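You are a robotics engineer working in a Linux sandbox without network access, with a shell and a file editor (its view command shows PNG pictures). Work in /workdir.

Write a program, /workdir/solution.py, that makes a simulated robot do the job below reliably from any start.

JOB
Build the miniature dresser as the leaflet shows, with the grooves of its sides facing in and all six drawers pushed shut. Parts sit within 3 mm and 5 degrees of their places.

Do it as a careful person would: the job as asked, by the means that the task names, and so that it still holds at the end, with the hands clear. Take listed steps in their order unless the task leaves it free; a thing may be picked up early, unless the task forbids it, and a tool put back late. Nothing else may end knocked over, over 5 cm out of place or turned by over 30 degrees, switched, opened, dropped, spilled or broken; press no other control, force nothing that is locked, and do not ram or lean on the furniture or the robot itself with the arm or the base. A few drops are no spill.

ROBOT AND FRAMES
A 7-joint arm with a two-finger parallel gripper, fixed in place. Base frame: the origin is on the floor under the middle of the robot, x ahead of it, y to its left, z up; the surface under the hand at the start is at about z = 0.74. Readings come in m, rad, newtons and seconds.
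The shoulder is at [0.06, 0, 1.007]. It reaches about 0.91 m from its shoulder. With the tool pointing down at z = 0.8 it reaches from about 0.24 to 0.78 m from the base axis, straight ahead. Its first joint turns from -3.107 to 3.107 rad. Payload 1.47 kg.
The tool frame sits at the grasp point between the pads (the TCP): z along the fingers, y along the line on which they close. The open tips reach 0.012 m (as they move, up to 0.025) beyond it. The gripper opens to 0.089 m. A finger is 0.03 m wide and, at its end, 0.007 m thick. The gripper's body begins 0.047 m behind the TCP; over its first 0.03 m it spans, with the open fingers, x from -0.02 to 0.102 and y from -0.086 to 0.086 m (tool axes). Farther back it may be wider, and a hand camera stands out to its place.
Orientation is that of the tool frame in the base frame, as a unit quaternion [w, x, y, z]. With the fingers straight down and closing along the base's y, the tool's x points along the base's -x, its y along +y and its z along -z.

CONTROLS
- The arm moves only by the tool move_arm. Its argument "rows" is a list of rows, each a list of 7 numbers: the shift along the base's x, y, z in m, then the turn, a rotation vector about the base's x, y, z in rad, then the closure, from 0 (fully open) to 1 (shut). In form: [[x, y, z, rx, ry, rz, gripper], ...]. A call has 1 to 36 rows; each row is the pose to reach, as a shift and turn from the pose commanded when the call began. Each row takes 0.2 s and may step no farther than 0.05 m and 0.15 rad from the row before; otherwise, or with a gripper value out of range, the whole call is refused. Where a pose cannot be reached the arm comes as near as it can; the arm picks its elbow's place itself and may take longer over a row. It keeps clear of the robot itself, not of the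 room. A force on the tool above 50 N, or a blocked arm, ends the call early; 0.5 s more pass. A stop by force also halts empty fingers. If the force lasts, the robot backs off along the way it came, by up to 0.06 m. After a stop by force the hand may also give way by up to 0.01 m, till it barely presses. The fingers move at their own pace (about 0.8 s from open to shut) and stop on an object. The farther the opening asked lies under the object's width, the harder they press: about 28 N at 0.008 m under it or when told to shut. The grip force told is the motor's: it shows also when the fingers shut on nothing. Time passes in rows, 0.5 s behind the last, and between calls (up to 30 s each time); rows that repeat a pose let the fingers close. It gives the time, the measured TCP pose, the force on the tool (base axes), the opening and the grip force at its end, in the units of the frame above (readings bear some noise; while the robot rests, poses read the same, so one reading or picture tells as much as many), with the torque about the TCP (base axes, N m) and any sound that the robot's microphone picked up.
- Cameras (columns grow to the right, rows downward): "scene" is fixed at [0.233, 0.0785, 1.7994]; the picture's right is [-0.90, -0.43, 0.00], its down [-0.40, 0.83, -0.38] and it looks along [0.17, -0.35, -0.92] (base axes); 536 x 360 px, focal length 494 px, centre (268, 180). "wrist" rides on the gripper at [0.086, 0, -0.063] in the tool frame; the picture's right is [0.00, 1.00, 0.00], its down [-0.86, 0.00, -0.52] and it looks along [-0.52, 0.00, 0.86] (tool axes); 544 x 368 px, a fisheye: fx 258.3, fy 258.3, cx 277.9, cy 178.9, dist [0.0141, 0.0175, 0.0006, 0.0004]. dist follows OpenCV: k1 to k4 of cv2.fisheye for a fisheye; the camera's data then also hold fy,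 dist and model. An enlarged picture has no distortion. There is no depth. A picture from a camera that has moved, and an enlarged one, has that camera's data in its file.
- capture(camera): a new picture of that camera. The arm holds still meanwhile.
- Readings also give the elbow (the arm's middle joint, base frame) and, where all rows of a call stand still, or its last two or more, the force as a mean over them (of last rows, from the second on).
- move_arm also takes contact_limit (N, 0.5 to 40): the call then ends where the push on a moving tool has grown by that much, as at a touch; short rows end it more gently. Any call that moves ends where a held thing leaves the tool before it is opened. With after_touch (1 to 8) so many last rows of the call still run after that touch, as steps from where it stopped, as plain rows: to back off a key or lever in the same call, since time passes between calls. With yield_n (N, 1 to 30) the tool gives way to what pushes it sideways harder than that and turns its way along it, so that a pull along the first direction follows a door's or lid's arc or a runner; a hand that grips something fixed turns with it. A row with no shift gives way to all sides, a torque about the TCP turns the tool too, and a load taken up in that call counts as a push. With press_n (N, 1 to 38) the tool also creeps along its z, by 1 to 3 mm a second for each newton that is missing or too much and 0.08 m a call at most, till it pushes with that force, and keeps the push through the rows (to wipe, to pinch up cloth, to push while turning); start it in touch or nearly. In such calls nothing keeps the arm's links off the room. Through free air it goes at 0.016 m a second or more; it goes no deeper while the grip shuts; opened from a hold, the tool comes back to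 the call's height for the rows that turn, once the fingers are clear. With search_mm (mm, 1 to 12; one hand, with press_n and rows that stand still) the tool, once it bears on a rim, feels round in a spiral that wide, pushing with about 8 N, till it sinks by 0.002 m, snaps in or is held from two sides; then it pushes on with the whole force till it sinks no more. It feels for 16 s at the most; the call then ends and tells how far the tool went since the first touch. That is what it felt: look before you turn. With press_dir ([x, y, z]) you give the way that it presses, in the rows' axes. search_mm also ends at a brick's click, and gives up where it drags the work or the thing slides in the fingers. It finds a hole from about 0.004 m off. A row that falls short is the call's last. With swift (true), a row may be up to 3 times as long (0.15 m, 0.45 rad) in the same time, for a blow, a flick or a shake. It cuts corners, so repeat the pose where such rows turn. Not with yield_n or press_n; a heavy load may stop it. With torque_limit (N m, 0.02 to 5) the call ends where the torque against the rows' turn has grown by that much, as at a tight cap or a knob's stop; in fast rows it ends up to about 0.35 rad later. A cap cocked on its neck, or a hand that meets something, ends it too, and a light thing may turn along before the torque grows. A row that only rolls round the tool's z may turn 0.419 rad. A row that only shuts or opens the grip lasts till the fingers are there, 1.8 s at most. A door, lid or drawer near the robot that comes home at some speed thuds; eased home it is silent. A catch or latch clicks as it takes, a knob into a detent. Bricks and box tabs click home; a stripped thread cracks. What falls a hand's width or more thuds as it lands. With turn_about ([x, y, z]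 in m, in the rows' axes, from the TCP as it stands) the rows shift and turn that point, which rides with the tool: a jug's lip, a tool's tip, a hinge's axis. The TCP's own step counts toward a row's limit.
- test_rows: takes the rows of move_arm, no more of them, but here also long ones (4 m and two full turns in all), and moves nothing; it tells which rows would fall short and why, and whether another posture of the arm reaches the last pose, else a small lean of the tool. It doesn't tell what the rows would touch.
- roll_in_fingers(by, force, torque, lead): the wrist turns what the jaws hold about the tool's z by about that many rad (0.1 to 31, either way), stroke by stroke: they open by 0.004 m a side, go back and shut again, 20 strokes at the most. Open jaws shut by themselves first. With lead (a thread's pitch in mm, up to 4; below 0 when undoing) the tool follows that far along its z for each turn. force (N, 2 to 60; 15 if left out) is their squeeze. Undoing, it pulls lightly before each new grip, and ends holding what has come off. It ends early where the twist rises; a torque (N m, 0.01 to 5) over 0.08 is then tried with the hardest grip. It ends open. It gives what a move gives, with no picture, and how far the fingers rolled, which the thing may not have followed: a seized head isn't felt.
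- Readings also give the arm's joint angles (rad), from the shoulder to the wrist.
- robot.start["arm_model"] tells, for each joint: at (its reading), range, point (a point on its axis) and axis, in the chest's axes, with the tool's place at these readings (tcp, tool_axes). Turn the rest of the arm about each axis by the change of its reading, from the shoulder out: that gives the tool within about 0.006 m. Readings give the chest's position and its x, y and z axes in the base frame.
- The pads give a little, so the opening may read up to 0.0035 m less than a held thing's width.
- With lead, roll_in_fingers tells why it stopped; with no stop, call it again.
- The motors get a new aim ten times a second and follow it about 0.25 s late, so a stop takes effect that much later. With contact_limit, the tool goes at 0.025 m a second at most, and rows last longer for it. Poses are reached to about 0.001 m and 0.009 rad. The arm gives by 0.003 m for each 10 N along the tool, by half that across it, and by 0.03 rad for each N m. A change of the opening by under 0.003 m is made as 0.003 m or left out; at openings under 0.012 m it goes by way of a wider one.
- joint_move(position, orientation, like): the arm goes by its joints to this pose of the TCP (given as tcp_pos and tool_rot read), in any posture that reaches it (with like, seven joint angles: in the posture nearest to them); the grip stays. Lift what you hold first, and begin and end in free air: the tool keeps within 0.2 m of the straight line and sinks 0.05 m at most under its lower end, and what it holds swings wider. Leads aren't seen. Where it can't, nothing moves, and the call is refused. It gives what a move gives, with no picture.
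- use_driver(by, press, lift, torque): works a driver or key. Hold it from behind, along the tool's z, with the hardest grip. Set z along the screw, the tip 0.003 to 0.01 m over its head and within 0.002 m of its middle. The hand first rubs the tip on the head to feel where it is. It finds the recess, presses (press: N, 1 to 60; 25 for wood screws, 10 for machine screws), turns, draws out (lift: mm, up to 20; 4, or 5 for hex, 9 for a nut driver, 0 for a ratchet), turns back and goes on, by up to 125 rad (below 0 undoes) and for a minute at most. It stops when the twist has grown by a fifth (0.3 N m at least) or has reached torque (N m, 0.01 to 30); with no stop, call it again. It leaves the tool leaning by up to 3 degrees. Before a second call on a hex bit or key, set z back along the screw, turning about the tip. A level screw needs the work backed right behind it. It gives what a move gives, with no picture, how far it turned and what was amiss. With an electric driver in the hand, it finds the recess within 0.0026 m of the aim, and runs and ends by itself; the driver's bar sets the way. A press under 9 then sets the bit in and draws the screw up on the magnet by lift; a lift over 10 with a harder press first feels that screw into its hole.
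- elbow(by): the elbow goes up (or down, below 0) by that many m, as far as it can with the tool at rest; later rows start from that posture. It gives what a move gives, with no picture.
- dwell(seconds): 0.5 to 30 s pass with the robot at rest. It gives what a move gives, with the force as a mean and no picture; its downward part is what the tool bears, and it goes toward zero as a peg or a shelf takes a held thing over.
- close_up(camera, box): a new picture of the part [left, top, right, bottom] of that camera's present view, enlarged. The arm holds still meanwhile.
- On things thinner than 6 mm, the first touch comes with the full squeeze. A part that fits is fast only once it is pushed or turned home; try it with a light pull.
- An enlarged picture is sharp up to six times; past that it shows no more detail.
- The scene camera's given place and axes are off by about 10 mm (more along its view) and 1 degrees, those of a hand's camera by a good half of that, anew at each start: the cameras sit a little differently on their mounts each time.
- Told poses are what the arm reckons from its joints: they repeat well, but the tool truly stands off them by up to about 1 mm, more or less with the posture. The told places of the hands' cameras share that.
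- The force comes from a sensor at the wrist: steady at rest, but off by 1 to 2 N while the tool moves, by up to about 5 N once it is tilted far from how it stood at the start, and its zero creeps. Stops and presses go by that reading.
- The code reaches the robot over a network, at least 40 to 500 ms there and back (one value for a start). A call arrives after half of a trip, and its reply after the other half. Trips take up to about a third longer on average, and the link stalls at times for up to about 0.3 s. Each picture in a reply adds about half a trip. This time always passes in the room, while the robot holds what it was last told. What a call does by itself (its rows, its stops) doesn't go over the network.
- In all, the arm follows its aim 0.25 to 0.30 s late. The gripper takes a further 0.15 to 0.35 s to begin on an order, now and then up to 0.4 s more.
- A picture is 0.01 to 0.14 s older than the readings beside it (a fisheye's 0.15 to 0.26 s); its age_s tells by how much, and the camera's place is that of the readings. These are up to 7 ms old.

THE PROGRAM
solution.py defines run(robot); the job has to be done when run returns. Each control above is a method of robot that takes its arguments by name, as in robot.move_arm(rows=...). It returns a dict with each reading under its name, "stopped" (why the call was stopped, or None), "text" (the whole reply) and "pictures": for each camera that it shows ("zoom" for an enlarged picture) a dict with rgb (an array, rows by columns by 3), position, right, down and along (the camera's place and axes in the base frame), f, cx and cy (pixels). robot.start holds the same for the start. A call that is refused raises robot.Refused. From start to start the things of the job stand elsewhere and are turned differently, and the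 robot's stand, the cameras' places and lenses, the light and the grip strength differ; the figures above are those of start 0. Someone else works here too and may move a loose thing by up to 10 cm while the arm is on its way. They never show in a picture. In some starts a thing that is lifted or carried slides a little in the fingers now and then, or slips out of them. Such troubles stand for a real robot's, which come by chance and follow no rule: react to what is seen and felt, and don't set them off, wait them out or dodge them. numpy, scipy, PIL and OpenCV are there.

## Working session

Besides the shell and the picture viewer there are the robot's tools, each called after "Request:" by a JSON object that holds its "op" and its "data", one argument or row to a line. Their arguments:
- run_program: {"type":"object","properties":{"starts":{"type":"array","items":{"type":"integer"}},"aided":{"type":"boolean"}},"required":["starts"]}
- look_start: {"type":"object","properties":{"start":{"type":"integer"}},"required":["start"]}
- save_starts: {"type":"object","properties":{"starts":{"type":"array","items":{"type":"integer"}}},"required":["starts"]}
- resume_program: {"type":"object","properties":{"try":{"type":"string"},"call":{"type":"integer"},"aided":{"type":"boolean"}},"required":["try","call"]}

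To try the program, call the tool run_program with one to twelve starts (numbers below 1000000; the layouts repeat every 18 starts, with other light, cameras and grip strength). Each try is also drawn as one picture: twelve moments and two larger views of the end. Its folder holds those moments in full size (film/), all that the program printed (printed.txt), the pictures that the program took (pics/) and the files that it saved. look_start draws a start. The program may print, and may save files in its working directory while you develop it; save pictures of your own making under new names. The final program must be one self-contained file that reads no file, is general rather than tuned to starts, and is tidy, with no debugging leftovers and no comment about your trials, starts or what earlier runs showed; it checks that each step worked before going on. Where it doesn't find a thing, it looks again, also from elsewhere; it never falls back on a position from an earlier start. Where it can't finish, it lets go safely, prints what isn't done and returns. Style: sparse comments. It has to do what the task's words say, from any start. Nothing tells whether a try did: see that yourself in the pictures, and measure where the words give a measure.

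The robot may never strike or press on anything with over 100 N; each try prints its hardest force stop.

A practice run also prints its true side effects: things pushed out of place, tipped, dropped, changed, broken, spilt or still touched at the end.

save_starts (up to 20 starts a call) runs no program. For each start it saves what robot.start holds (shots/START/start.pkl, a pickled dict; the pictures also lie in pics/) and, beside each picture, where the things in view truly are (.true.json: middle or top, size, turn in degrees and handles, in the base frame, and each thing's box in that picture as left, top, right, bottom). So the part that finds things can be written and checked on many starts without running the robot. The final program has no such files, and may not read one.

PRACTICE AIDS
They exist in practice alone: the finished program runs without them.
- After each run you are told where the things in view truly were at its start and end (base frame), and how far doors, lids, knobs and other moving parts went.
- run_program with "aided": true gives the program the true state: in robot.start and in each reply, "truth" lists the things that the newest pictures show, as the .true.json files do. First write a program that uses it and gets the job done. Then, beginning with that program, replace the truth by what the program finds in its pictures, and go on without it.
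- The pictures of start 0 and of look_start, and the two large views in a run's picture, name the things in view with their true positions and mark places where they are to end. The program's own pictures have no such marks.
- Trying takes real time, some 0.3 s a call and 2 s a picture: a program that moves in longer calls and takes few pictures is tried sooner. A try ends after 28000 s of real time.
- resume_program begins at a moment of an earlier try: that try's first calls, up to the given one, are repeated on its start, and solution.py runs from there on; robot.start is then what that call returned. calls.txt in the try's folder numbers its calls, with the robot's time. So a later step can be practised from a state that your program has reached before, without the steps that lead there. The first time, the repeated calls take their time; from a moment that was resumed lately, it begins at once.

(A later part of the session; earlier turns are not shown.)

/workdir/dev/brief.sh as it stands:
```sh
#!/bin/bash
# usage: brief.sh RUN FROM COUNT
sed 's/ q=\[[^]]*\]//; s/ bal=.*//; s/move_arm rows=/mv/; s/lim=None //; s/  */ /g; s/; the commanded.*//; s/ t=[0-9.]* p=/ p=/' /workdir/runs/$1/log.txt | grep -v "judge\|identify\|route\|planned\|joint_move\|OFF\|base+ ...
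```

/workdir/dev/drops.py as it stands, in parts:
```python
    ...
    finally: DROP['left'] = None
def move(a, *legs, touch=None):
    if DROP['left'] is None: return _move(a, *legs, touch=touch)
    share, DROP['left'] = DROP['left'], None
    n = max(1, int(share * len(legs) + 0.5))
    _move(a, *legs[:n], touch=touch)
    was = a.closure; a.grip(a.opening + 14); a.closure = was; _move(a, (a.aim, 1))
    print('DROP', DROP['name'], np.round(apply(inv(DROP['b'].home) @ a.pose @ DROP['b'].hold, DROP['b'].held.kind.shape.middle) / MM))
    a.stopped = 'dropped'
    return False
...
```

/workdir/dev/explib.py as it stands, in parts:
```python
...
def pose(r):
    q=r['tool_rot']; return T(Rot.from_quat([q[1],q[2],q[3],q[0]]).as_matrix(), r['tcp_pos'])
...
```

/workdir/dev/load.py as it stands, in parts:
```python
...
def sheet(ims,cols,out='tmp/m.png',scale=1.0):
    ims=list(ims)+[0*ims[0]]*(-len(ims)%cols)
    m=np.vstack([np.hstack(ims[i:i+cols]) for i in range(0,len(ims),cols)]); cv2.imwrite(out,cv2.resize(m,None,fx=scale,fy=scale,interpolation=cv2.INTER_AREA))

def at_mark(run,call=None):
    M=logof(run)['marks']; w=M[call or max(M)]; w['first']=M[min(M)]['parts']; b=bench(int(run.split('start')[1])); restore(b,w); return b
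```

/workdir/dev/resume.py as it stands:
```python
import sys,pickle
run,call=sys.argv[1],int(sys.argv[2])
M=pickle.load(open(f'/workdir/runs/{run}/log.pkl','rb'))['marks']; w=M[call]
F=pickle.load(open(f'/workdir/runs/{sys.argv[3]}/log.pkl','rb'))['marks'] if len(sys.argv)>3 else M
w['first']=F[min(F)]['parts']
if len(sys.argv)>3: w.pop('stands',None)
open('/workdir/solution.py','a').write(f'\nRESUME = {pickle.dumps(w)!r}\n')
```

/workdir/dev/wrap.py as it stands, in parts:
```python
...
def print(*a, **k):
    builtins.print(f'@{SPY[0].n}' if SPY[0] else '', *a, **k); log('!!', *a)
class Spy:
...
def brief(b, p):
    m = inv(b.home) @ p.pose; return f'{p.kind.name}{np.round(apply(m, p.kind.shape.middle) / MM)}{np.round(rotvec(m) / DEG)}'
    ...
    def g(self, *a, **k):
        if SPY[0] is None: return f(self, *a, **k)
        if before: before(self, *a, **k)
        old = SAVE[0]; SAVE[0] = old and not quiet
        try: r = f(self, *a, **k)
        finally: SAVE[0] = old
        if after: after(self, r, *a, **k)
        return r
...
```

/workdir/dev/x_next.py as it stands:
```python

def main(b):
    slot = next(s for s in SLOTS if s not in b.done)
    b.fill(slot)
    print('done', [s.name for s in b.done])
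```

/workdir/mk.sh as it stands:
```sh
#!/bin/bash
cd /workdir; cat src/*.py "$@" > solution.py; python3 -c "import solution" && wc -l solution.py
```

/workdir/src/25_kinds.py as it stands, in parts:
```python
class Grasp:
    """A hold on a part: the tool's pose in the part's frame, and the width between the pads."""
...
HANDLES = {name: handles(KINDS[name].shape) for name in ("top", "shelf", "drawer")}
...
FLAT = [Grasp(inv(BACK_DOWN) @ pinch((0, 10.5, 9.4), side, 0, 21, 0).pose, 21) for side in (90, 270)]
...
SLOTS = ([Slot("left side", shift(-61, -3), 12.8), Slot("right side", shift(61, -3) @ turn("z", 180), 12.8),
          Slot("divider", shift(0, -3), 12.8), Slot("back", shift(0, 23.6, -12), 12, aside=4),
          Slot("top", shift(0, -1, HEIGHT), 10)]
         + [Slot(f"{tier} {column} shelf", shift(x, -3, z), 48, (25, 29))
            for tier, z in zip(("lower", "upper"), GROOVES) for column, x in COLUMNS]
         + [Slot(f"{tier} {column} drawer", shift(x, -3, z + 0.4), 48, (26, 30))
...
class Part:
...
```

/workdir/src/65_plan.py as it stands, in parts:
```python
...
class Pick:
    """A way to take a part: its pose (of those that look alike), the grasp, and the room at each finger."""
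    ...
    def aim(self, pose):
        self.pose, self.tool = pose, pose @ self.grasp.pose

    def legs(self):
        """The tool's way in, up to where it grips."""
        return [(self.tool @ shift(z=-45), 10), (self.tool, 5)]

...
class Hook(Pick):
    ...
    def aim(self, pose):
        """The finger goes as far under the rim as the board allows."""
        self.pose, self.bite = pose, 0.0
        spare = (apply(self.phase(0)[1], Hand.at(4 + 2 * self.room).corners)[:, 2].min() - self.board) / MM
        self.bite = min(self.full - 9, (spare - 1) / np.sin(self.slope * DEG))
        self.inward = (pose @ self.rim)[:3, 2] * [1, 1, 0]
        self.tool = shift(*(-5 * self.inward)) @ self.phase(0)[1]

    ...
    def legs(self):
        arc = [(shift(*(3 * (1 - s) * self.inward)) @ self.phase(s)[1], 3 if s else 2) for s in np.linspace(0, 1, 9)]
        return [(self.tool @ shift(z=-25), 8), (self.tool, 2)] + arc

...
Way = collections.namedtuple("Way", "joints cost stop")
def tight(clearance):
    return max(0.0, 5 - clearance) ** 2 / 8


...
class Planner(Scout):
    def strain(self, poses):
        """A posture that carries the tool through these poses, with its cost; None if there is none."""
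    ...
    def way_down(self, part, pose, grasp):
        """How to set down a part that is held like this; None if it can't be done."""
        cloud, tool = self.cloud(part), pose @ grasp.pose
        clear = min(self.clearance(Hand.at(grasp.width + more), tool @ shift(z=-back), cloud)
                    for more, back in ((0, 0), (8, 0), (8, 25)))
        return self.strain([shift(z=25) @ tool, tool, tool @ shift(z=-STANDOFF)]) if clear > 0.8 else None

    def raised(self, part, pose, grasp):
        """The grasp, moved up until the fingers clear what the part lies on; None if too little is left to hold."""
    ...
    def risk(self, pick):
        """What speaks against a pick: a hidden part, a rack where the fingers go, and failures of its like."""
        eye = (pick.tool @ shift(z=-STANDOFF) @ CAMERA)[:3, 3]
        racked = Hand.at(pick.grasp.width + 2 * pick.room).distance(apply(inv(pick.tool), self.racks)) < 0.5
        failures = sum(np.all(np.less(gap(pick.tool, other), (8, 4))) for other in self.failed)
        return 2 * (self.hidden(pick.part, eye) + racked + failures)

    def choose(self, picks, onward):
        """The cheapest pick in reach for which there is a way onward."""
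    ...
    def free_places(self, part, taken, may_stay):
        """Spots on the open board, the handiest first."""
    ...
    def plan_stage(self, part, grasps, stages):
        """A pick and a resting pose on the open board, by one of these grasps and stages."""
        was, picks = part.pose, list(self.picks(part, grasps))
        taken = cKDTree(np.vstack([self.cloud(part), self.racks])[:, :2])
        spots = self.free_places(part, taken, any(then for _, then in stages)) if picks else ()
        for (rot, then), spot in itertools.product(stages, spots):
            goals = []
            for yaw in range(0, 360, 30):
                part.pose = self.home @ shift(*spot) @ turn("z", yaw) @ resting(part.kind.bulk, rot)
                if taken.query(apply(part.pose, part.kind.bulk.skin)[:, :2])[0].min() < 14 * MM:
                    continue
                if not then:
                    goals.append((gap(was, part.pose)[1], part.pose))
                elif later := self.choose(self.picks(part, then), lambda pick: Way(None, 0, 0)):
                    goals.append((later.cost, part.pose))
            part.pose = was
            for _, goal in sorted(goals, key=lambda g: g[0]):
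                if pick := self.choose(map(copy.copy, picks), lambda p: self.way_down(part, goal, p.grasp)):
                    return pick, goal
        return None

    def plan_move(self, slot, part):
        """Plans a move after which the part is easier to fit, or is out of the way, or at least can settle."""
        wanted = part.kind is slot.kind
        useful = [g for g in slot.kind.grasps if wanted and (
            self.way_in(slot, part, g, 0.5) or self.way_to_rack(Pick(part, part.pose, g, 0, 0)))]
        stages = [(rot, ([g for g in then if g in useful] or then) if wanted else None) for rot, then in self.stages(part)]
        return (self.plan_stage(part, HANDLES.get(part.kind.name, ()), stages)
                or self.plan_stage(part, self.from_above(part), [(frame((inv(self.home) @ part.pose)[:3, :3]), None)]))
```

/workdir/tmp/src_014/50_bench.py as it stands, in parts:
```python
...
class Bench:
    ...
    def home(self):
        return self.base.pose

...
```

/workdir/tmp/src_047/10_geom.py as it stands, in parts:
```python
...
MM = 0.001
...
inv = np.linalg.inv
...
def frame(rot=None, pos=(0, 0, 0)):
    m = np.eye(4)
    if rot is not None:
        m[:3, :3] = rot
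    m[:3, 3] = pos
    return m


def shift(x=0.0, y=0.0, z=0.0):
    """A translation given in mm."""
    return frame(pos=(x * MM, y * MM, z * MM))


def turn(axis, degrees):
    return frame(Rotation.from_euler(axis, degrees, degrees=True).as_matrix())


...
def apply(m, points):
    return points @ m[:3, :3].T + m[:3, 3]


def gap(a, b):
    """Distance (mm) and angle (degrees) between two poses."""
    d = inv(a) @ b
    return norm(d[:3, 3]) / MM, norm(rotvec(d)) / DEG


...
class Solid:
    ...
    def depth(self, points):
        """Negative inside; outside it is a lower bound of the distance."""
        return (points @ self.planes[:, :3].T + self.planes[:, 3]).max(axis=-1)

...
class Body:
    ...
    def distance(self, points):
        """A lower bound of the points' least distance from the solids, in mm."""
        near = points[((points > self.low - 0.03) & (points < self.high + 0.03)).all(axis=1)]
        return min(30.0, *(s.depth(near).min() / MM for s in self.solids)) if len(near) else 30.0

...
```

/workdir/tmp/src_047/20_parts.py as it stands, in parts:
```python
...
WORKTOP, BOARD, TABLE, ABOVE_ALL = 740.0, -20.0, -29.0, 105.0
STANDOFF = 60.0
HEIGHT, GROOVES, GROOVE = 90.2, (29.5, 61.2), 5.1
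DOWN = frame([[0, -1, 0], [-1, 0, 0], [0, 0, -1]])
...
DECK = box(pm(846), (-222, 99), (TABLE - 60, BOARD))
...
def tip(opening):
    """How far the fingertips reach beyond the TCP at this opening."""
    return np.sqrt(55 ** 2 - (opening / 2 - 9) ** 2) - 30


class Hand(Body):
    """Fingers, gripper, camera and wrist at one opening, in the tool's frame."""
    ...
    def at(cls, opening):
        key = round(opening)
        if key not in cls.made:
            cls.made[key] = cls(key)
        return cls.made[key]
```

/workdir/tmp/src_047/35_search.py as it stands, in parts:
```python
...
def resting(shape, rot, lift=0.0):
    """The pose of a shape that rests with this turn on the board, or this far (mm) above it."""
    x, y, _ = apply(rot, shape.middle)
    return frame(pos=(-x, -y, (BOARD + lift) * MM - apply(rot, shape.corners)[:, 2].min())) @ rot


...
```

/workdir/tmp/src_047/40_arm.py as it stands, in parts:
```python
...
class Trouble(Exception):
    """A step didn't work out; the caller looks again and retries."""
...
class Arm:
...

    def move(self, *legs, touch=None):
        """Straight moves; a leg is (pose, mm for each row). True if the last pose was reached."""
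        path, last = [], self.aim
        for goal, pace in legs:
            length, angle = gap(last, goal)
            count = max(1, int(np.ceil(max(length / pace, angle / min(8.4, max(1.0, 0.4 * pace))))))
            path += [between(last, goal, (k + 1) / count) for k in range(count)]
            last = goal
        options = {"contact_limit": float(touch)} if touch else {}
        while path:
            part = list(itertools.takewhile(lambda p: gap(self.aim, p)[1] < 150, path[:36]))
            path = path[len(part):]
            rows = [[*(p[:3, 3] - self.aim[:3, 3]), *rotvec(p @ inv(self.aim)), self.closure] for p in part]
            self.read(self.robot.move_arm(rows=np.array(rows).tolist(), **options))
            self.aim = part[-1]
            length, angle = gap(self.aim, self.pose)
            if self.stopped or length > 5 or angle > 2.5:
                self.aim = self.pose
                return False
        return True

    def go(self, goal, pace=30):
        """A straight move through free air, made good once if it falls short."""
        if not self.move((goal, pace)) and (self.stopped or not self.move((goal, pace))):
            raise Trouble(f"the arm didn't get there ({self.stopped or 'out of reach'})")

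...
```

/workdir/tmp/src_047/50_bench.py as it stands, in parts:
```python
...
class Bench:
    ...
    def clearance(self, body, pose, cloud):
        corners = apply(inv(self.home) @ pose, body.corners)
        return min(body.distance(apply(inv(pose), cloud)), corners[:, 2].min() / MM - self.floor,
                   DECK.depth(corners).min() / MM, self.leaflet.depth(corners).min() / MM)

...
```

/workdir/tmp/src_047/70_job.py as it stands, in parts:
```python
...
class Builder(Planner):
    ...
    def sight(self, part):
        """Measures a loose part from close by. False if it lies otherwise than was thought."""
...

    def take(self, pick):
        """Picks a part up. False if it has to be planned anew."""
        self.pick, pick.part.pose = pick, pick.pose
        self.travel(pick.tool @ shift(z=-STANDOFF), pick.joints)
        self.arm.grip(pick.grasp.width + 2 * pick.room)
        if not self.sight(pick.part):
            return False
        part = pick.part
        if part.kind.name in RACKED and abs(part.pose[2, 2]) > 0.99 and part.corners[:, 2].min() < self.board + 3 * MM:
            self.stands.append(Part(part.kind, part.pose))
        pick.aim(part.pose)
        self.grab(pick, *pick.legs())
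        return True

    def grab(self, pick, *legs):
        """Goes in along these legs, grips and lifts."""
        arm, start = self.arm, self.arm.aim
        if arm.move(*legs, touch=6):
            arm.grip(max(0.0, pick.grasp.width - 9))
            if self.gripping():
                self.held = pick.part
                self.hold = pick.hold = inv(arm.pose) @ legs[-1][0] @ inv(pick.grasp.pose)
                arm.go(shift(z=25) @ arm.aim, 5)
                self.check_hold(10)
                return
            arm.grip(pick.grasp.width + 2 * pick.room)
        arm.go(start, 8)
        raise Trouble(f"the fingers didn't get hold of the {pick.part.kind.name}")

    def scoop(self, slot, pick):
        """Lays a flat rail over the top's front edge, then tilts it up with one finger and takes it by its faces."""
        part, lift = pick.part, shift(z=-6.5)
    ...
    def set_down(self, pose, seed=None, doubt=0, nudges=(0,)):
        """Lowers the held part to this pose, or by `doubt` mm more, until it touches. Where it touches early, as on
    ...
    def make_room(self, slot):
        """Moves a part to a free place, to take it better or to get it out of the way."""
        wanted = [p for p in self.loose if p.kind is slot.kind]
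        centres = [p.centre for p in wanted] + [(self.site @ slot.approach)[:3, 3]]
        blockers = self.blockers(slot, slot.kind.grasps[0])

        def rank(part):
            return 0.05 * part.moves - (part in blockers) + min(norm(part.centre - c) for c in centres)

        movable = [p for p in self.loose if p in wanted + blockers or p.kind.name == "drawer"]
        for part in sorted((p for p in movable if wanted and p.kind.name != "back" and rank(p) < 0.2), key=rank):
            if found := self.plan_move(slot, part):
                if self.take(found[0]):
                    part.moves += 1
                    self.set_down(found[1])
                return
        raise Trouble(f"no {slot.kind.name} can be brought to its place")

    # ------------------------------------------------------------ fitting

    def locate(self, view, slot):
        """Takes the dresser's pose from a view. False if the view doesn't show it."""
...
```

```bash
cd /workdir; cat > tmp/e.py <<'EOF'
from tmp.sub import sub
sub('src/40_arm.py','''    def move(self, *legs, touch=None):
        """Straight moves; a leg is (pose, mm for each row). True if the last pose was reached."""''',
'''    def move(self, *legs, touch=None, **options):
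        """Straight moves; a leg is (pose, mm for each row). True if the last pose was reached."""''')
sub('src/40_arm.py','''        options = {"contact_limit": float(touch)} if touch else {}
''','''        options |= {"contact_limit": float(touch)} if touch else {}
''')
sub('src/65_plan.py','''        was, picks = part.pose, list(self.picks(part, grasps))
        taken = cKDTree(np.vstack([self.cloud(part), self.racks])[:, :2])
        spots = self.free_places(part, taken, any(then for _, then in stages)) if picks else ()
        for (rot, then), spot in itertools.product(stages, spots):
            goals = []
            for yaw in range(0, 360, 30):
                part.pose = self.home @ shift(*spot) @ turn("z", yaw) @ resting(part.kind.bulk, rot)
                if taken.query(apply(part.pose, part.kind.bulk.skin)[:, :2])[0].min() < 14 * MM:
                    continue
                if not then:
                    goals.append((gap(was, part.pose)[1], part.pose))
                elif later := self.choose(self.picks(part, then), lambda pick: Way(None, 0, 0)):
                    goals.append((later.cost, part.pose))
            part.pose = was
            for _, goal in sorted(goals, key=lambda g: g[0]):
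                if pick := self.choose(map(copy.copy, picks), lambda p: self.way_down(part, goal, p.grasp)):
                    return pick, goal
        return None
''','''        taken = cKDTree(np.vstack([self.cloud(part), self.racks])[:, :2])
        for rot, then in stages:
            rest = resting(part.kind.bulk, rot)
            shallow = (self.raised(part, self.home @ shift(y=-150) @ rest, grasp) for grasp in grasps)
            picks = list(self.picks(part, list(filter(None, shallow))))
            for spot in self.free_places(part, taken, bool(then)) if picks else ():
                goals = [self.home @ shift(*spot) @ turn("z", yaw) @ rest for yaw in range(0, 360, 30)]
                costs = [(self.prospect(part, goal, then) if then else gap(part.pose, goal)[1], goal) for goal in goals
                         if taken.query(apply(goal, part.kind.bulk.skin)[:, :2])[0].min() > 14 * MM]
                for _, goal in sorted((c for c in costs if c[0] < np.inf), key=lambda c: c[0]):
                    if pick := self.choose(map(copy.copy, picks), lambda p: self.way_down(part, goal, p.grasp)):
                        return pick, goal
        return None

    def prospect(self, part, pose, grasps):
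        """What it would cost to take the part at this pose."""
        was, part.pose = part.pose, pose
        best = self.choose(self.picks(part, grasps), lambda pick: Way(None, 0, 0))
        part.pose = was
        return best.cost if best else np.inf

    def presses(self, part):
        """The ways to set both fingertips on the face of a part that lies flat."""
        shape, cloud = part.kind.shape, self.cloud(part)
        thin, _, long = np.argsort(shape.high - shape.low)
        up, size = part.pose[:3, thin] * np.sign(part.pose[2, thin]), (shape.high - shape.low) / MM
        along = part.pose[:3, long]
        face = frame(np.c_[along, np.cross(up, along), up], part.centre) @ shift(z=size[thin] / 2)
        for share, side, lean in itertools.product((0, -0.25, 0.25), range(0, 360, 30), (0, 20, -20, 40, -40)):
            tool = (face @ shift(share * size[long]) @ turn("z", side) @ DOWN @ turn("y", -lean)
                    @ shift(15 * np.sign(lean), 0, -tip(PRESS)))
            clear = min(Hand.at(PRESS).distance(apply(inv(tool @ shift(z=-back)), cloud)) for back in (0, 25, 50))
            if up[2] > 0.9 and clear > 2 and self.clearance(Hand.at(PRESS), tool, cloud) > 0:
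                pick = Pick(part, part.pose, Grasp(inv(part.pose) @ tool, PRESS), 0, 4 * abs(share) + abs(lean) / 40)
                pick.cost += tight(clear) + self.risk(pick)
                yield pick

    def plan_drag(self, part, grasps):
        """A press on a flat part that is hemmed in, and a pose to slide it to where one of these grasps takes it."""
        bulk, cloud, centre = part.kind.bulk, self.cloud(part), frame(self.home[:3, :3], part.centre)
        presses, solid = list(self.presses(part)), np.vstack([cloud, self.racks])
        solid = solid[bulk.solids[0].depth(apply(inv(part.pose), solid)) > -MM]
        least = min(2.0, bulk.distance(apply(inv(part.pose), solid))) - 0.5
        moves = itertools.product((20, 40, 65, 95), range(0, 360, 30), (0, 25, -25, 50, -50, 80, -80))
        for length, heading, yaw in sorted(moves, key=lambda m: m[0] + abs(m[2])) if presses else ():
            way = [centre @ turn("z", heading) @ shift(s * length) @ turn("z", s * yaw - heading) @ inv(centre) @ part.pose
                   for s in (0.2, 0.4, 0.6, 0.8, 1)]
            middle = apply(inv(self.home) @ way[-1], bulk.middle)
            if (DECK.depth(np.r_[middle[:2], (BOARD - 30) * MM]) < -25 * MM
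                    and all(bulk.distance(apply(inv(pose), solid)) > least for pose in way)
                    and all(self.prospect(part, pose, grasps) < np.inf for pose in way[-2:])):
                clear = [copy.copy(pick) for pick in presses
                         if all(self.clearance(Hand.at(PRESS), pose @ pick.grasp.pose, cloud) > 2 for pose in way)]
                if pick := self.choose(clear, lambda p: self.strain([p.tool, way[-1] @ p.grasp.pose])):
                    return pick, way
        return None
''')
sub('src/20_parts.py','STANDOFF = 60.0','STANDOFF, PRESS = 60.0, 20.0')
sub('src/70_job.py','''    def take(self, pick):
        """Picks a part up. False if it has to be planned anew."""
        self.pick''','''    def approach(self, pick):
        """Brings the open hand before a part and aims it by sight. False if the pick has to be planned anew."""
        self.pick''')
sub('src/70_job.py','''        pick.aim(part.pose)
        self.grab(pick, *pick.legs())
        return True
''','''        pick.aim(part.pose)
        return True

    def take(self, pick):
        if ready := self.approach(pick):
            self.grab(pick, *pick.legs())
        return ready

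    def drag(self, pick, way):
        """Presses the fingertips on a flat part and slides it through these poses."""
        arm, was = self.arm, pick.pose
        if not self.approach(pick):
            return
        if arm.move((pick.tool @ shift(z=-12), 6), (pick.tool @ shift(z=5), 1), touch=3):
            arm.go(arm.aim @ shift(z=-STANDOFF), 8)
            raise Trouble(f"the fingers didn't meet the {pick.part.kind.name}")
        tool, hold = inv(was) @ arm.aim, inv(arm.aim) @ pick.pose
        arm.move(*[(arm.aim, 1)] * 4, *((pose @ tool, 4) for pose in way), press_n=7, press_dir=[0, 0, -1])
        pick.part.pose = arm.pose @ hold
        arm.go(arm.pose @ shift(z=-STANDOFF), 8)
''')
sub('src/70_job.py','''            if found := self.plan_move(slot, part):
                if self.take(found[0]):
                    part.moves += 1
                    self.set_down(found[1])
                return
''','''            if found := self.plan_move(slot, part):
                if self.take(found[0]):
                    part.moves += 1
                    self.set_down(found[1])
                return
            if found := part in wanted and self.plan_drag(part, HANDLES.get(part.kind.name, FLAT)):
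                part.moves += 1
                self.drag(*found)
                return
''')
EOF
python3 -m tmp.e; sed -i 's/^traced(Builder, .take., before/traced(Builder, "drag", before=lambda b, p, w: log("!! drag", brief(b, p.part), brief(b, Part(p.part.kind, w[-1]))))\ntraced(Builder, "approach", before/' dev/wrap.py
sed -i 's/def move(a, \*legs, touch=None):/def move(a, *legs, touch=None, **o):/; s/return _move(a, \*legs, touch=touch)/return _move(a, *legs, touch=touch, **o)/' dev/drops.py
./mk.sh dev/wrap.py; cat > tmp/t.py <<'EOF'
from dev.load import *
for run in ('048_start0','048_start1','048_start3'):
    b=at_mark(run)
    slot=next(s for s in SLOTS if s not in b.done); 
    part=[p for p in b.loose if p.kind is slot.kind][0]
    t=time.time(); r=b.plan_move(slot,part); print(brief(b,part), r and brief(b,Part(part.kind,r[1])), time.time()-t)
    t=time.time(); print(len(list(b.presses(part))), time.time()-t)
    t=time.time(); r=b.plan_drag(part,HANDLES[part.kind.name]); print('  drag', r and (brief(b,Part(part.kind,r[1][-1])), r[0].cost, np.round((inv(b.home)@r[0].tool)[:3,2],2)), time.time()-t)
EOF
python3 -m tmp.t
```

```text
2247 solution.py
 divider[-244.  -40.   -4.][ -0. -90.   1.] None 2.2248971462249756
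 85 1.2713408470153809
   drag ('divider[-227.  -30.   -4.][ -0. -90.   1.]', np.float64(1.0812651968685612), array([ 0.  ,  0.33, -0.94])) 3.375295400619507
 side[-158.  -70.   -5.][ 30. -91.   6.] None 1.8252506256103516
 46 1.45743727684021
   drag ('side[-138.  -70.   -5.][ 30. -91.   6.]', np.float64(0.3658683115210384), array([ 0.  ,  0.26, -0.96])) 2.6970443725585938
 side[-139.   14.  -16.][ -8. -90.  -8.] None 1.4616684913635254
 7 1.1215565204620361
   drag ('side[-139.   54.  -16.][ -8. -90.  -8.]', np.float64(0.24553593002449356), array([ 0.  , -0.01, -1.  ])) 3.4821479320526123
```

```bash
cd /workdir; for r in 0 1 3; do grep "mark" runs/048_start$r/log.txt | tr '\n' ';' | sed 's/== //g; s/ t=[0-9]*//g'; echo; done; ./mk.sh dev/wrap.py dev/x_next.py; python3 dev/resume.py 048_start0 305 2>&1 | tail -1
```

```text
left side mark 97;left side mark 135;left side mark 159;right side mark 161;right side mark 178;right side mark 216;right side mark 246;divider mark 248;divider mark 288;divider mark 305;divider mark 320;divider mark 332;divider mark 344;divider mark 357;divider mark 369;
left side mark 93;left side mark 128;left side mark 162;right side mark 164;right side mark 192;right side mark 207;right side mark 222;right side mark 237;right side mark 250;right side mark 262;right side mark 274;right side mark 286;right side mark 335;
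left side mark 87;left side mark 150;left side mark 174;right side mark 176;right side mark 193;right side mark 209;right side mark 225;right side mark 241;right side mark 257;right side mark 272;right side mark 288;right side mark 302;right side mark 349;right side mark 361;right side mark 373;right side mark 385;right side mark 397;
2252 solution.py
```

Request:
{"op": "resume_program", "data": {
  "try": "048_start0",
  "call": 305,
  "aided": true
}}

```text
start 0: the program ran to its end; ended at 899 s after 131 calls; force stops 0; side effects: none; picture: runs/049_start0/film.png
truly, at the start (base frame, m): dresser side middle [0.506, -0.152, 0.805], turned -135.0 degrees; dresser divider middle [0.552, -0.106, 0.805], turned -135.0 degrees; dresser side middle [0.597, -0.06, 0.805], turned 45.0 degrees; dresser back middle [0.652, -0.129, 0.8], turned -135.0 degrees; dresser top middle [0.45, -0.062, 0.762], turned -135.0 degrees; gallery rail middle [0.576, 0.039, 0.763], turned -135.0 degrees; drawer shelf middle [0.23, -0.279, 0.76], turned -135.0 degrees; drawer shelf middle [0.173, -0.336, 0.76], turned -135.0 degrees; drawer shelf middle [0.117, -0.392, 0.76], turned -135.0 degrees; drawer shelf middle [0.06, -0.449, 0.76], turned -135.0 degrees; miniature drawer middle [0.336, -0.493, 0.762], turned -139.0 degrees; miniature drawer middle [0.061, -0.344, 0.76], turned 50.0 degrees; miniature drawer middle [0.2, -0.603, 0.762], turned 15.0 degrees; miniature drawer middle [0.545, -0.204, 0.762], turned 136.0 degrees; miniature drawer middle [0.23, -0.419, 0.762], turned -150.0 degrees; miniature drawer middle [0.094, -0.533, 0.762], turned -85.0 degrees
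truly, at the end (base frame, m): dresser side middle [0.392, -0.337, 0.813], turned 44.0 degrees; dresser divider middle [0.585, -0.125, 0.76], turned -45.0 degrees; dresser side middle [0.478, -0.251, 0.813], turned -135.0 degrees; dresser back middle [0.652, -0.126, 0.8], turned -135.0 degrees; dresser top middle [0.453, -0.06, 0.762], turned -135.0 degrees; gallery rail middle [0.576, 0.039, 0.763], turned -135.0 degrees; drawer shelf middle [0.23, -0.279, 0.76], turned -135.0 degrees; drawer shelf middle [0.173, -0.336, 0.76], turned -135.0 degrees; drawer shelf middle [0.117, -0.392, 0.76], turned -135.0 degrees; drawer shelf middle [0.06, -0.449, 0.76], turned -135.0 degrees; miniature drawer middle [0.336, -0.493, 0.762], turned -139.0 degrees; miniature drawer middle [0.061, -0.344, 0.76], turned 49.0 degrees; miniature drawer middle [0.2, -0.603, 0.762], turned 15.0 degrees; miniature drawer middle [0.316, -0.386, 0.762], turned 135.0 degrees; miniature drawer middle [0.23, -0.419, 0.762], turned -150.0 degrees; miniature drawer middle [0.094, -0.533, 0.762], turned -85.0 degrees
@22 divider: the fingers didn't get hold of the divider
@46 divider: the divider isn't seen in the fingers
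@65 divider: the drawer isn't where it was
@93 divider: no divider can be brought to its place
@106 divider: no divider can be brought to its place
@118 divider: no divider can be brought to its place
@130 divider: no divider can be brought to its place
@130 Stopped: the divider couldn't be fitted.
@130 drift [-0.03  0.45] -0.2
@131 Not done: divider, back, top, lower left shelf, lower right shelf, upper left shelf, upper right shelf, bottom left drawer, bottom right drawer, middle left drawer, middle right drawer, upper left drawer, upper right drawer, rail.
@131 t 899.3
```

```bash
cd /workdir; dev/brief.sh 049_start0 1 50 190; ./mk.sh dev/wrap.py dev/x_next.py; python3 dev/resume.py 048_start1 192
```

```text
== divider mark 2 t=614
!! make room divider
!! drag divider[-244. -40. -4.][ -0. -90. 1.] divider[-227. -30. -4.][ -0. -90. 1.]
 take divider[-244. -40. -4.][ -0. -90. 1.] cost 0.50 room 0 g [30. 0. 44.] [-1. -0. -0.] [-0.18 0.35 0. 1.93 0. 0.87 -2.01]
 [3] mv25 p=[ 577.8 -120.4 927. ] F=[0.7 0.1 0.4] w=56.1 
 [4] mv1 p=[584.8 -96.2 926.5] F=[0.4 0.1 0.6] w=56.1 
 [6] mv3 p=[584. -96.9 854.2] F=[0.9 0.3 0.3] w=56.1 
 [7] mv1 p=[583.7 -96.7 854. ] F=[0.4 0.1 0.1] w=20.0 
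 fit 1 @9 divider: d=[0.07 0.04 0.24][ 1.04 -0.04 -0.06] sup=0.73
 [10] mv25 lim=3.0 p=[582.9 -96.3 795.1] F=[0.4 0.4 0.4] w=20.0 STOP stopped in row 20: the force on the tool changed by as much as was asked
 [11] mv12 p=[ 580.4 -112.9 795. ] F=[0.1 3.5 8.1] w=20.0 
 [12] mv8 p=[ 580.3 -112.3 850.3] F=[0. 0.1 0.1] w=20.0 
== divider mark 12 t=645
!! make room divider
 take divider[-231. -29. -4.][ 0. -90. -0.] cost 4.49 room 9 g [-23. 0. 13.] [ 0.94 -0. 0.34] [-0.42 0.22 0.03 2.2 0.53 0.64 -1.59]
 [13] mv11 p=[ 544.2 -147.9 843.2] F=[-0.2 0.2 -0.3] w=20.0 
 [14] mv1 p=[ 544.4 -148.1 838.3] F=[ 0. 0. -0.5] w=20.0 
 [15] mv1 p=[ 544.6 -148.2 838.5] F=[ 0.1 0.1 -0.4] w=66.0 
 fit 2 @17 divider: d=[ 2.39 0.17 -4.02][-1.7 0.13 -0.12] sup=0.50
 [18] mv12 lim=6.0 p=[ 557.3 -135.8 783.2] F=[ 0. 0.3 -0.4] w=66.0 
 [19] mv1 p=[ 559.5 -136.1 788.9] F=[-1.4 2.1 9.5] w=38.7 
 [20] mv1 p=[ 559.4 -136.2 789.6] F=[ 0.2 0.2 -0.6] w=66.4 
 [21] mv7 p=[ 541.8 -149.3 832.4] F=[-0.2 0.3 -0.4] w=66.4 
 [22] mv1 p=[ 545.1 -147.2 838.5] F=[-0.2 0.7 -0.3] w=66.4 
!! divider: the fingers didn't get hold of the divider
 [23] mv6 p=[ 588.9 -157.5 959.7] F=[-0.1 0.2 -0.9] w=66.4 
 [24] mv1 p=[ 588.8 -157.4 959.7] F=[-0.1 0.2 -0.8] w=88.9 
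 [27] mv5 p=[ 494.2 -255.2 959.4] F=[-0.7 0.3 -0.5] w=88.9 
 [30] mv6 p=[ 474.8 -124.8 959.1] F=[-0.5 0.5 -0.9] w=88.9 
 FOUND 16 drawer[383. 48. -8.][ 1. -0. 150.] top[-177. -157. -7.][-0. -0. -1.] drawer[ 301. -233. -10.][ 1. 24. -174.] drawer[155. -5. -6.][ 0. 0. -90.] drawer[407. -70. -7.][ 1. 0. 50.] rai
 [33] mv8 p=[ 409.7 -323.9 1039.5] F=[-0.3 0.1 -0.6] w=88.9 
== divider mark 36 t=684
!! make room divider
 take divider[-229. -23. -9.][ 125. -4. -126.] cost 6.79 room 3.5 g [-23. 0. 13.] [ 0.94 -0. 0.34] [-0.46 0.29 0.04 2.1 0.51 0.74 -1.57]
 [37] mv10 p=[ 522.2 -148.3 838.8] F=[ 0.3 0.4 -0.1] w=88.9 
 [38] mv1 p=[ 551.1 -158.1 838.9] F=[-0.1 0.2 -0.6] w=88.9 
 [39] mv1 p=[ 551. -158.1 838.4] F=[ 0.3 0.3 -0.4] w=54.8 
 fit 9 @41 divider: d=[ 0.02 0.38 -1. ][-2.51 -0.21 0.18] sup=0.55
 [42] mv11 lim=6.0 p=[ 564.5 -141.4 781.6] F=[ 0. 0.1 -0.2] w=54.8 
 [43] mv1 p=[ 564.4 -141.6 781.9] F=[0. 0. 0.2] w=48.8 
 [44] mv5 p=[ 564.3 -142.1 806.9] F=[-0.1 0.1 0. ] w=48.0 
 fit 10 @46 divider held: d=[-1.2 0.07 -0.54][-0.05 -0.02 0.21] sup=0.20
 fit 11 @46 divider held: d=[-0.24 0.25 0.21][-0.1 5.03 -0.68] sup=0.23
 fit 12 @46 divider held: d=[-11.08 -0.16 19.92][ 0.89 -1.17 -1.61] sup=0.26
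 slid? sup 0.00 ev 0 [-11.48 -1.9 20.23]
!! divider: the divider isn't seen in the fingers
 [47] mv8 p=[ 564.3 -142.3 813.1] F=[ 0.3 0.2 -0.1] w=38.7 STOP stopped in row 1: the held thing left the tool
 [48] mv10 p=[ 614.7 -156.1 959.5] F=[0.4 0.8 0.3] w=38.7 
 [49] mv1 p=[ 614.5 -156.2 959.5] F=[ 0. 0.4 -0.3] w=88.4 
 [52] mv5 p=[ 541.7 -259.4 959.5] F=[ 0.2 0.3 -0.6] w=88.4 
2252 solution.py
```

Request:
{"op": "resume_program", "data": {
  "try": "048_start1",
  "call": 192,
  "aided": true
}}

```text
start 1: the program ran to its end; ended at 545 s after 69 calls; force stops 0; side effects: none; picture: runs/050_start1/film.png
truly, at the start (base frame, m): dresser side middle [0.223, 0.576, 0.805], turned -45.0 degrees; dresser divider middle [0.177, 0.622, 0.805], turned -45.0 degrees; dresser side middle [0.131, 0.668, 0.805], turned 135.0 degrees; dresser back middle [0.2, 0.723, 0.8], turned -45.0 degrees; dresser top middle [0.132, 0.521, 0.762], turned -45.0 degrees; gallery rail middle [0.032, 0.647, 0.763], turned -45.0 degrees; drawer shelf middle [0.35, 0.301, 0.76], turned -45.0 degrees; drawer shelf middle [0.407, 0.244, 0.76], turned -45.0 degrees; drawer shelf middle [0.463, 0.187, 0.76], turned -45.0 degrees; drawer shelf middle [0.52, 0.131, 0.76], turned -45.0 degrees; miniature drawer middle [0.625, 0.165, 0.761], turned 104.0 degrees; miniature drawer middle [0.582, 0.371, 0.762], turned -66.0 degrees; miniature drawer middle [0.676, 0.249, 0.762], turned -180.0 degrees; miniature drawer middle [0.438, 0.342, 0.762], turned 2.0 degrees; miniature drawer middle [0.276, 0.335, 0.762], turned 110.0 degrees; miniature drawer middle [0.542, 0.226, 0.762], turned -137.0 degrees
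truly, at the end (base frame, m): dresser side middle [0.406, 0.461, 0.813], turned 136.0 degrees; dresser divider middle [0.173, 0.626, 0.805], turned -45.0 degrees; dresser side middle [0.319, 0.547, 0.813], turned -45.0 degrees; dresser back middle [0.198, 0.721, 0.8], turned -45.0 degrees; dresser top middle [0.131, 0.521, 0.762], turned -44.0 degrees; gallery rail middle [0.032, 0.647, 0.763], turned -45.0 degrees; drawer shelf middle [0.35, 0.301, 0.76], turned -45.0 degrees; drawer shelf middle [0.407, 0.244, 0.76], turned -45.0 degrees; drawer shelf middle [0.463, 0.187, 0.76], turned -45.0 degrees; drawer shelf middle [0.52, 0.131, 0.76], turned -45.0 degrees; miniature drawer middle [0.626, 0.165, 0.761], turned 105.0 degrees; miniature drawer middle [0.582, 0.371, 0.762], turned -66.0 degrees; miniature drawer middle [0.676, 0.249, 0.762], turned -180.0 degrees; miniature drawer middle [0.438, 0.342, 0.762], turned 2.0 degrees; miniature drawer middle [0.276, 0.335, 0.762], turned 110.0 degrees; miniature drawer middle [0.542, 0.226, 0.762], turned -137.0 degrees
@68 done ['left side', 'right side']
@68 drift [-0.15 -2.21] 0.5
@69 Not done: divider, back, top, lower left shelf, lower right shelf, upper left shelf, upper right shelf, bottom left drawer, bottom right drawer, middle left drawer, middle right drawer, upper left drawer, upper right drawer, rail.
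@69 t 544.5
```

```bash
cd /workdir; grep "!!\|take\|set down" runs/050_start1/log.txt | cut -c1-130; ./mk.sh dev/wrap.py dev/x_next.py; python3 dev/resume.py 048_start3 176
```

```text
!! make room right side
  take side[-158.  -70.   -5.][ 30. -92.   7.] cost 1.56 room 9 g [21. -0. 45.] [-1.  0. -0.] [ 1.42  0.36 -0.04  2.02 -0.26  0.55
  set down [ -51.85 -207.85  -16.  ]
  take side[ -30. -170.  -16.][-91. -52. -91.] cost 5.48 room 9 g [24.  0. 87.] [-0.71  0.   -0.71] [ 0.83  0.8   0.03  1.37  0.39
  set down [-149.51  -53.01   -7.59]
  take side[-149.  -52.   37.][0. 0. 0.] cost 0.54 room 9 g [ 0.  0. 81.] [ 0.  0. -1.] [ 1.3   0.49 -0.    1.58 -0.    1.08 -1.06
!! done ['left side', 'right side']
!! drift [-0.15 -2.21] 0.5
!! Not done: divider, back, top, lower left shelf, lower right shelf, upper left shelf, upper right shelf, bottom left drawer, bot
!! t 544.5
2252 solution.py
```

Request:
{"op": "resume_program", "data": {
  "try": "048_start3",
  "call": 176,
  "aided": true
}}

```text
start 3: the program ran to its end; ended at 466 s after 78 calls; force stops 0; side effects: none; picture: runs/051_start3/film.png
truly, at the start (base frame, m): dresser side middle [0.117, 0.612, 0.805], turned -45.0 degrees; dresser divider middle [0.071, 0.658, 0.805], turned -45.0 degrees; dresser side middle [0.025, 0.704, 0.805], turned 135.0 degrees; dresser back middle [0.094, 0.758, 0.8], turned -45.0 degrees; dresser top middle [0.026, 0.556, 0.762], turned -45.0 degrees; gallery rail middle [-0.074, 0.682, 0.763], turned -45.0 degrees; drawer shelf middle [0.244, 0.336, 0.76], turned -45.0 degrees; drawer shelf middle [0.301, 0.279, 0.76], turned -45.0 degrees; drawer shelf middle [0.357, 0.223, 0.76], turned -45.0 degrees; drawer shelf middle [0.414,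 0.166, 0.76], turned -45.0 degrees; miniature drawer middle [0.378, 0.476, 0.762], turned 28.0 degrees; miniature drawer middle [0.142, 0.395, 0.762], turned -156.0 degrees; miniature drawer middle [0.459, 0.387, 0.762], turned 20.0 degrees; miniature drawer middle [0.216, 0.256, 0.76], turned 33.0 degrees; miniature drawer middle [0.397, 0.326, 0.762], turned -45.0 degrees; miniature drawer middle [0.546, 0.238, 0.762], turned -20.0 degrees
truly, at the end (base frame, m): dresser side middle [0.301, 0.498, 0.813], turned 135.0 degrees; dresser divider middle [0.071, 0.658, 0.805], turned -45.0 degrees; dresser side middle [0.215, 0.584, 0.813], turned -45.0 degrees; dresser back middle [0.093, 0.757, 0.8], turned -45.0 degrees; dresser top middle [0.026, 0.557, 0.762], turned -45.0 degrees; gallery rail middle [-0.074, 0.682, 0.763], turned -45.0 degrees; drawer shelf middle [0.244, 0.336, 0.76], turned -45.0 degrees; drawer shelf middle [0.301, 0.279, 0.76], turned -45.0 degrees; drawer shelf middle [0.357, 0.223, 0.76], turned -45.0 degrees; drawer shelf middle [0.414, 0.166, 0.76], turned -45.0 degrees; miniature drawer middle [0.378, 0.476, 0.762], turned 28.0 degrees; miniature drawer middle [0.142, 0.395, 0.762], turned -156.0 degrees; miniature drawer middle [0.459, 0.387, 0.762], turned 20.0 degrees; miniature drawer middle [0.216, 0.256, 0.76], turned 33.0 degrees; miniature drawer middle [0.397, 0.326, 0.762], turned -45.0 degrees; miniature drawer middle [0.546, 0.238, 0.762], turned -20.0 degrees
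@77 done ['left side', 'right side']
@77 drift [-0.43 -0.01] 0.2
@78 Not done: divider, back, top, lower left shelf, lower right shelf, upper left shelf, upper right shelf, bottom left drawer, bottom right drawer, middle left drawer, middle right drawer, upper left drawer, upper right drawer, rail.
@78 t 465.8
```

```bash
cd /workdir; grep "!!\|take\|set down" runs/051_start3/log.txt | cut -c1-130
```

```text
!! make room right side
!! drag side[-138.   13.  -16.][ -8. -90.  -8.] side[-138.   53.  -16.][ -8. -90.  -8.]
  take side[-138.   13.  -16.][ -8. -90.  -8.] cost 0.38 room 0 g [29. -0. 44.] [-1. -0. -0.] [1.4  0.79 0.   1.25 0.   1.11 0.79]
!! make room right side
  take side[-140.   53.  -16.][ -8. -90.  -8.] cost 2.78 room 9 g [21. -0. 45.] [-1.  0. -0.] [ 1.37  0.98  0.    0.95  0.    1.22
  set down [187.85 -43.15 -16.  ]
  take side[150. -65. -16.][ 23. -88.  24.] cost 6.03 room 9 g [24. -0. 87.] [-0.71  0.   -0.71] [ 1.51  0.32 -0.02  2.21 -0.92  1
  set down [-150.    -54.63   -7.31]
  take side[-150.  -54.   37.][-0.  0. -0.] cost 0.54 room 9 g [ 0.  0. 81.] [ 0.  0. -1.] [ 1.48  0.55  0.    1.48  0.01  1.12 -0
!! done ['left side', 'right side']
!! drift [-0.43 -0.01] 0.2
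!! Not done: divider, back, top, lower left shelf, lower right shelf, upper left shelf, upper right shelf, bottom left drawer, bot
!! t 465.8
```

```bash
cd /workdir; ls runs/049_start0 | head -40 | tr '\n' ' '; cat > tmp/v2.py <<'EOF'
import sys,cv2,numpy as np
from dev.load import sheet
run=sys.argv[1]
ims=[cv2.resize(cv2.imread(f'runs/{run}/fit_{int(k):03d}_0.jpg'),(540,540)) for k in sys.argv[2:]]
sheet(ims,min(3,len(ims)),scale=0.85)
EOF
python3 -m tmp.v2 049_start0 1 2 9 10
```

```text
calls.txt film film.png fit_001_0.jpg fit_002_0.jpg fit_003_0.jpg fit_004_0.jpg fit_005_0.jpg fit_006_0.jpg fit_007_0.jpg fit_008_0.jpg fit_009_0.jpg fit_010_0.jpg fit_011_0.jpg fit_012_0.jpg fit_013_0.jpg fit_014_0.jpg fit_015_0.jpg fit_016_0.jpg fit_017_0.jpg fit_018_0.jpg fit_019_0.jpg fit_020_0.jpg fit_021_0.jpg fit_022_0.jpg fit_023_0.jpg fit_024_0.jpg fit_025_0.jpg fit_026_0.jpg fit_027_0.jpg fit_028_0.jpg fit_029_0.jpg fit_030_0.jpg fit_031_0.jpg fit_032_0.jpg fit_033_0.jpg fit_034_0.jpg fit_035_0.jpg fit_036_0.jpg fit_037_0.jpg 
```

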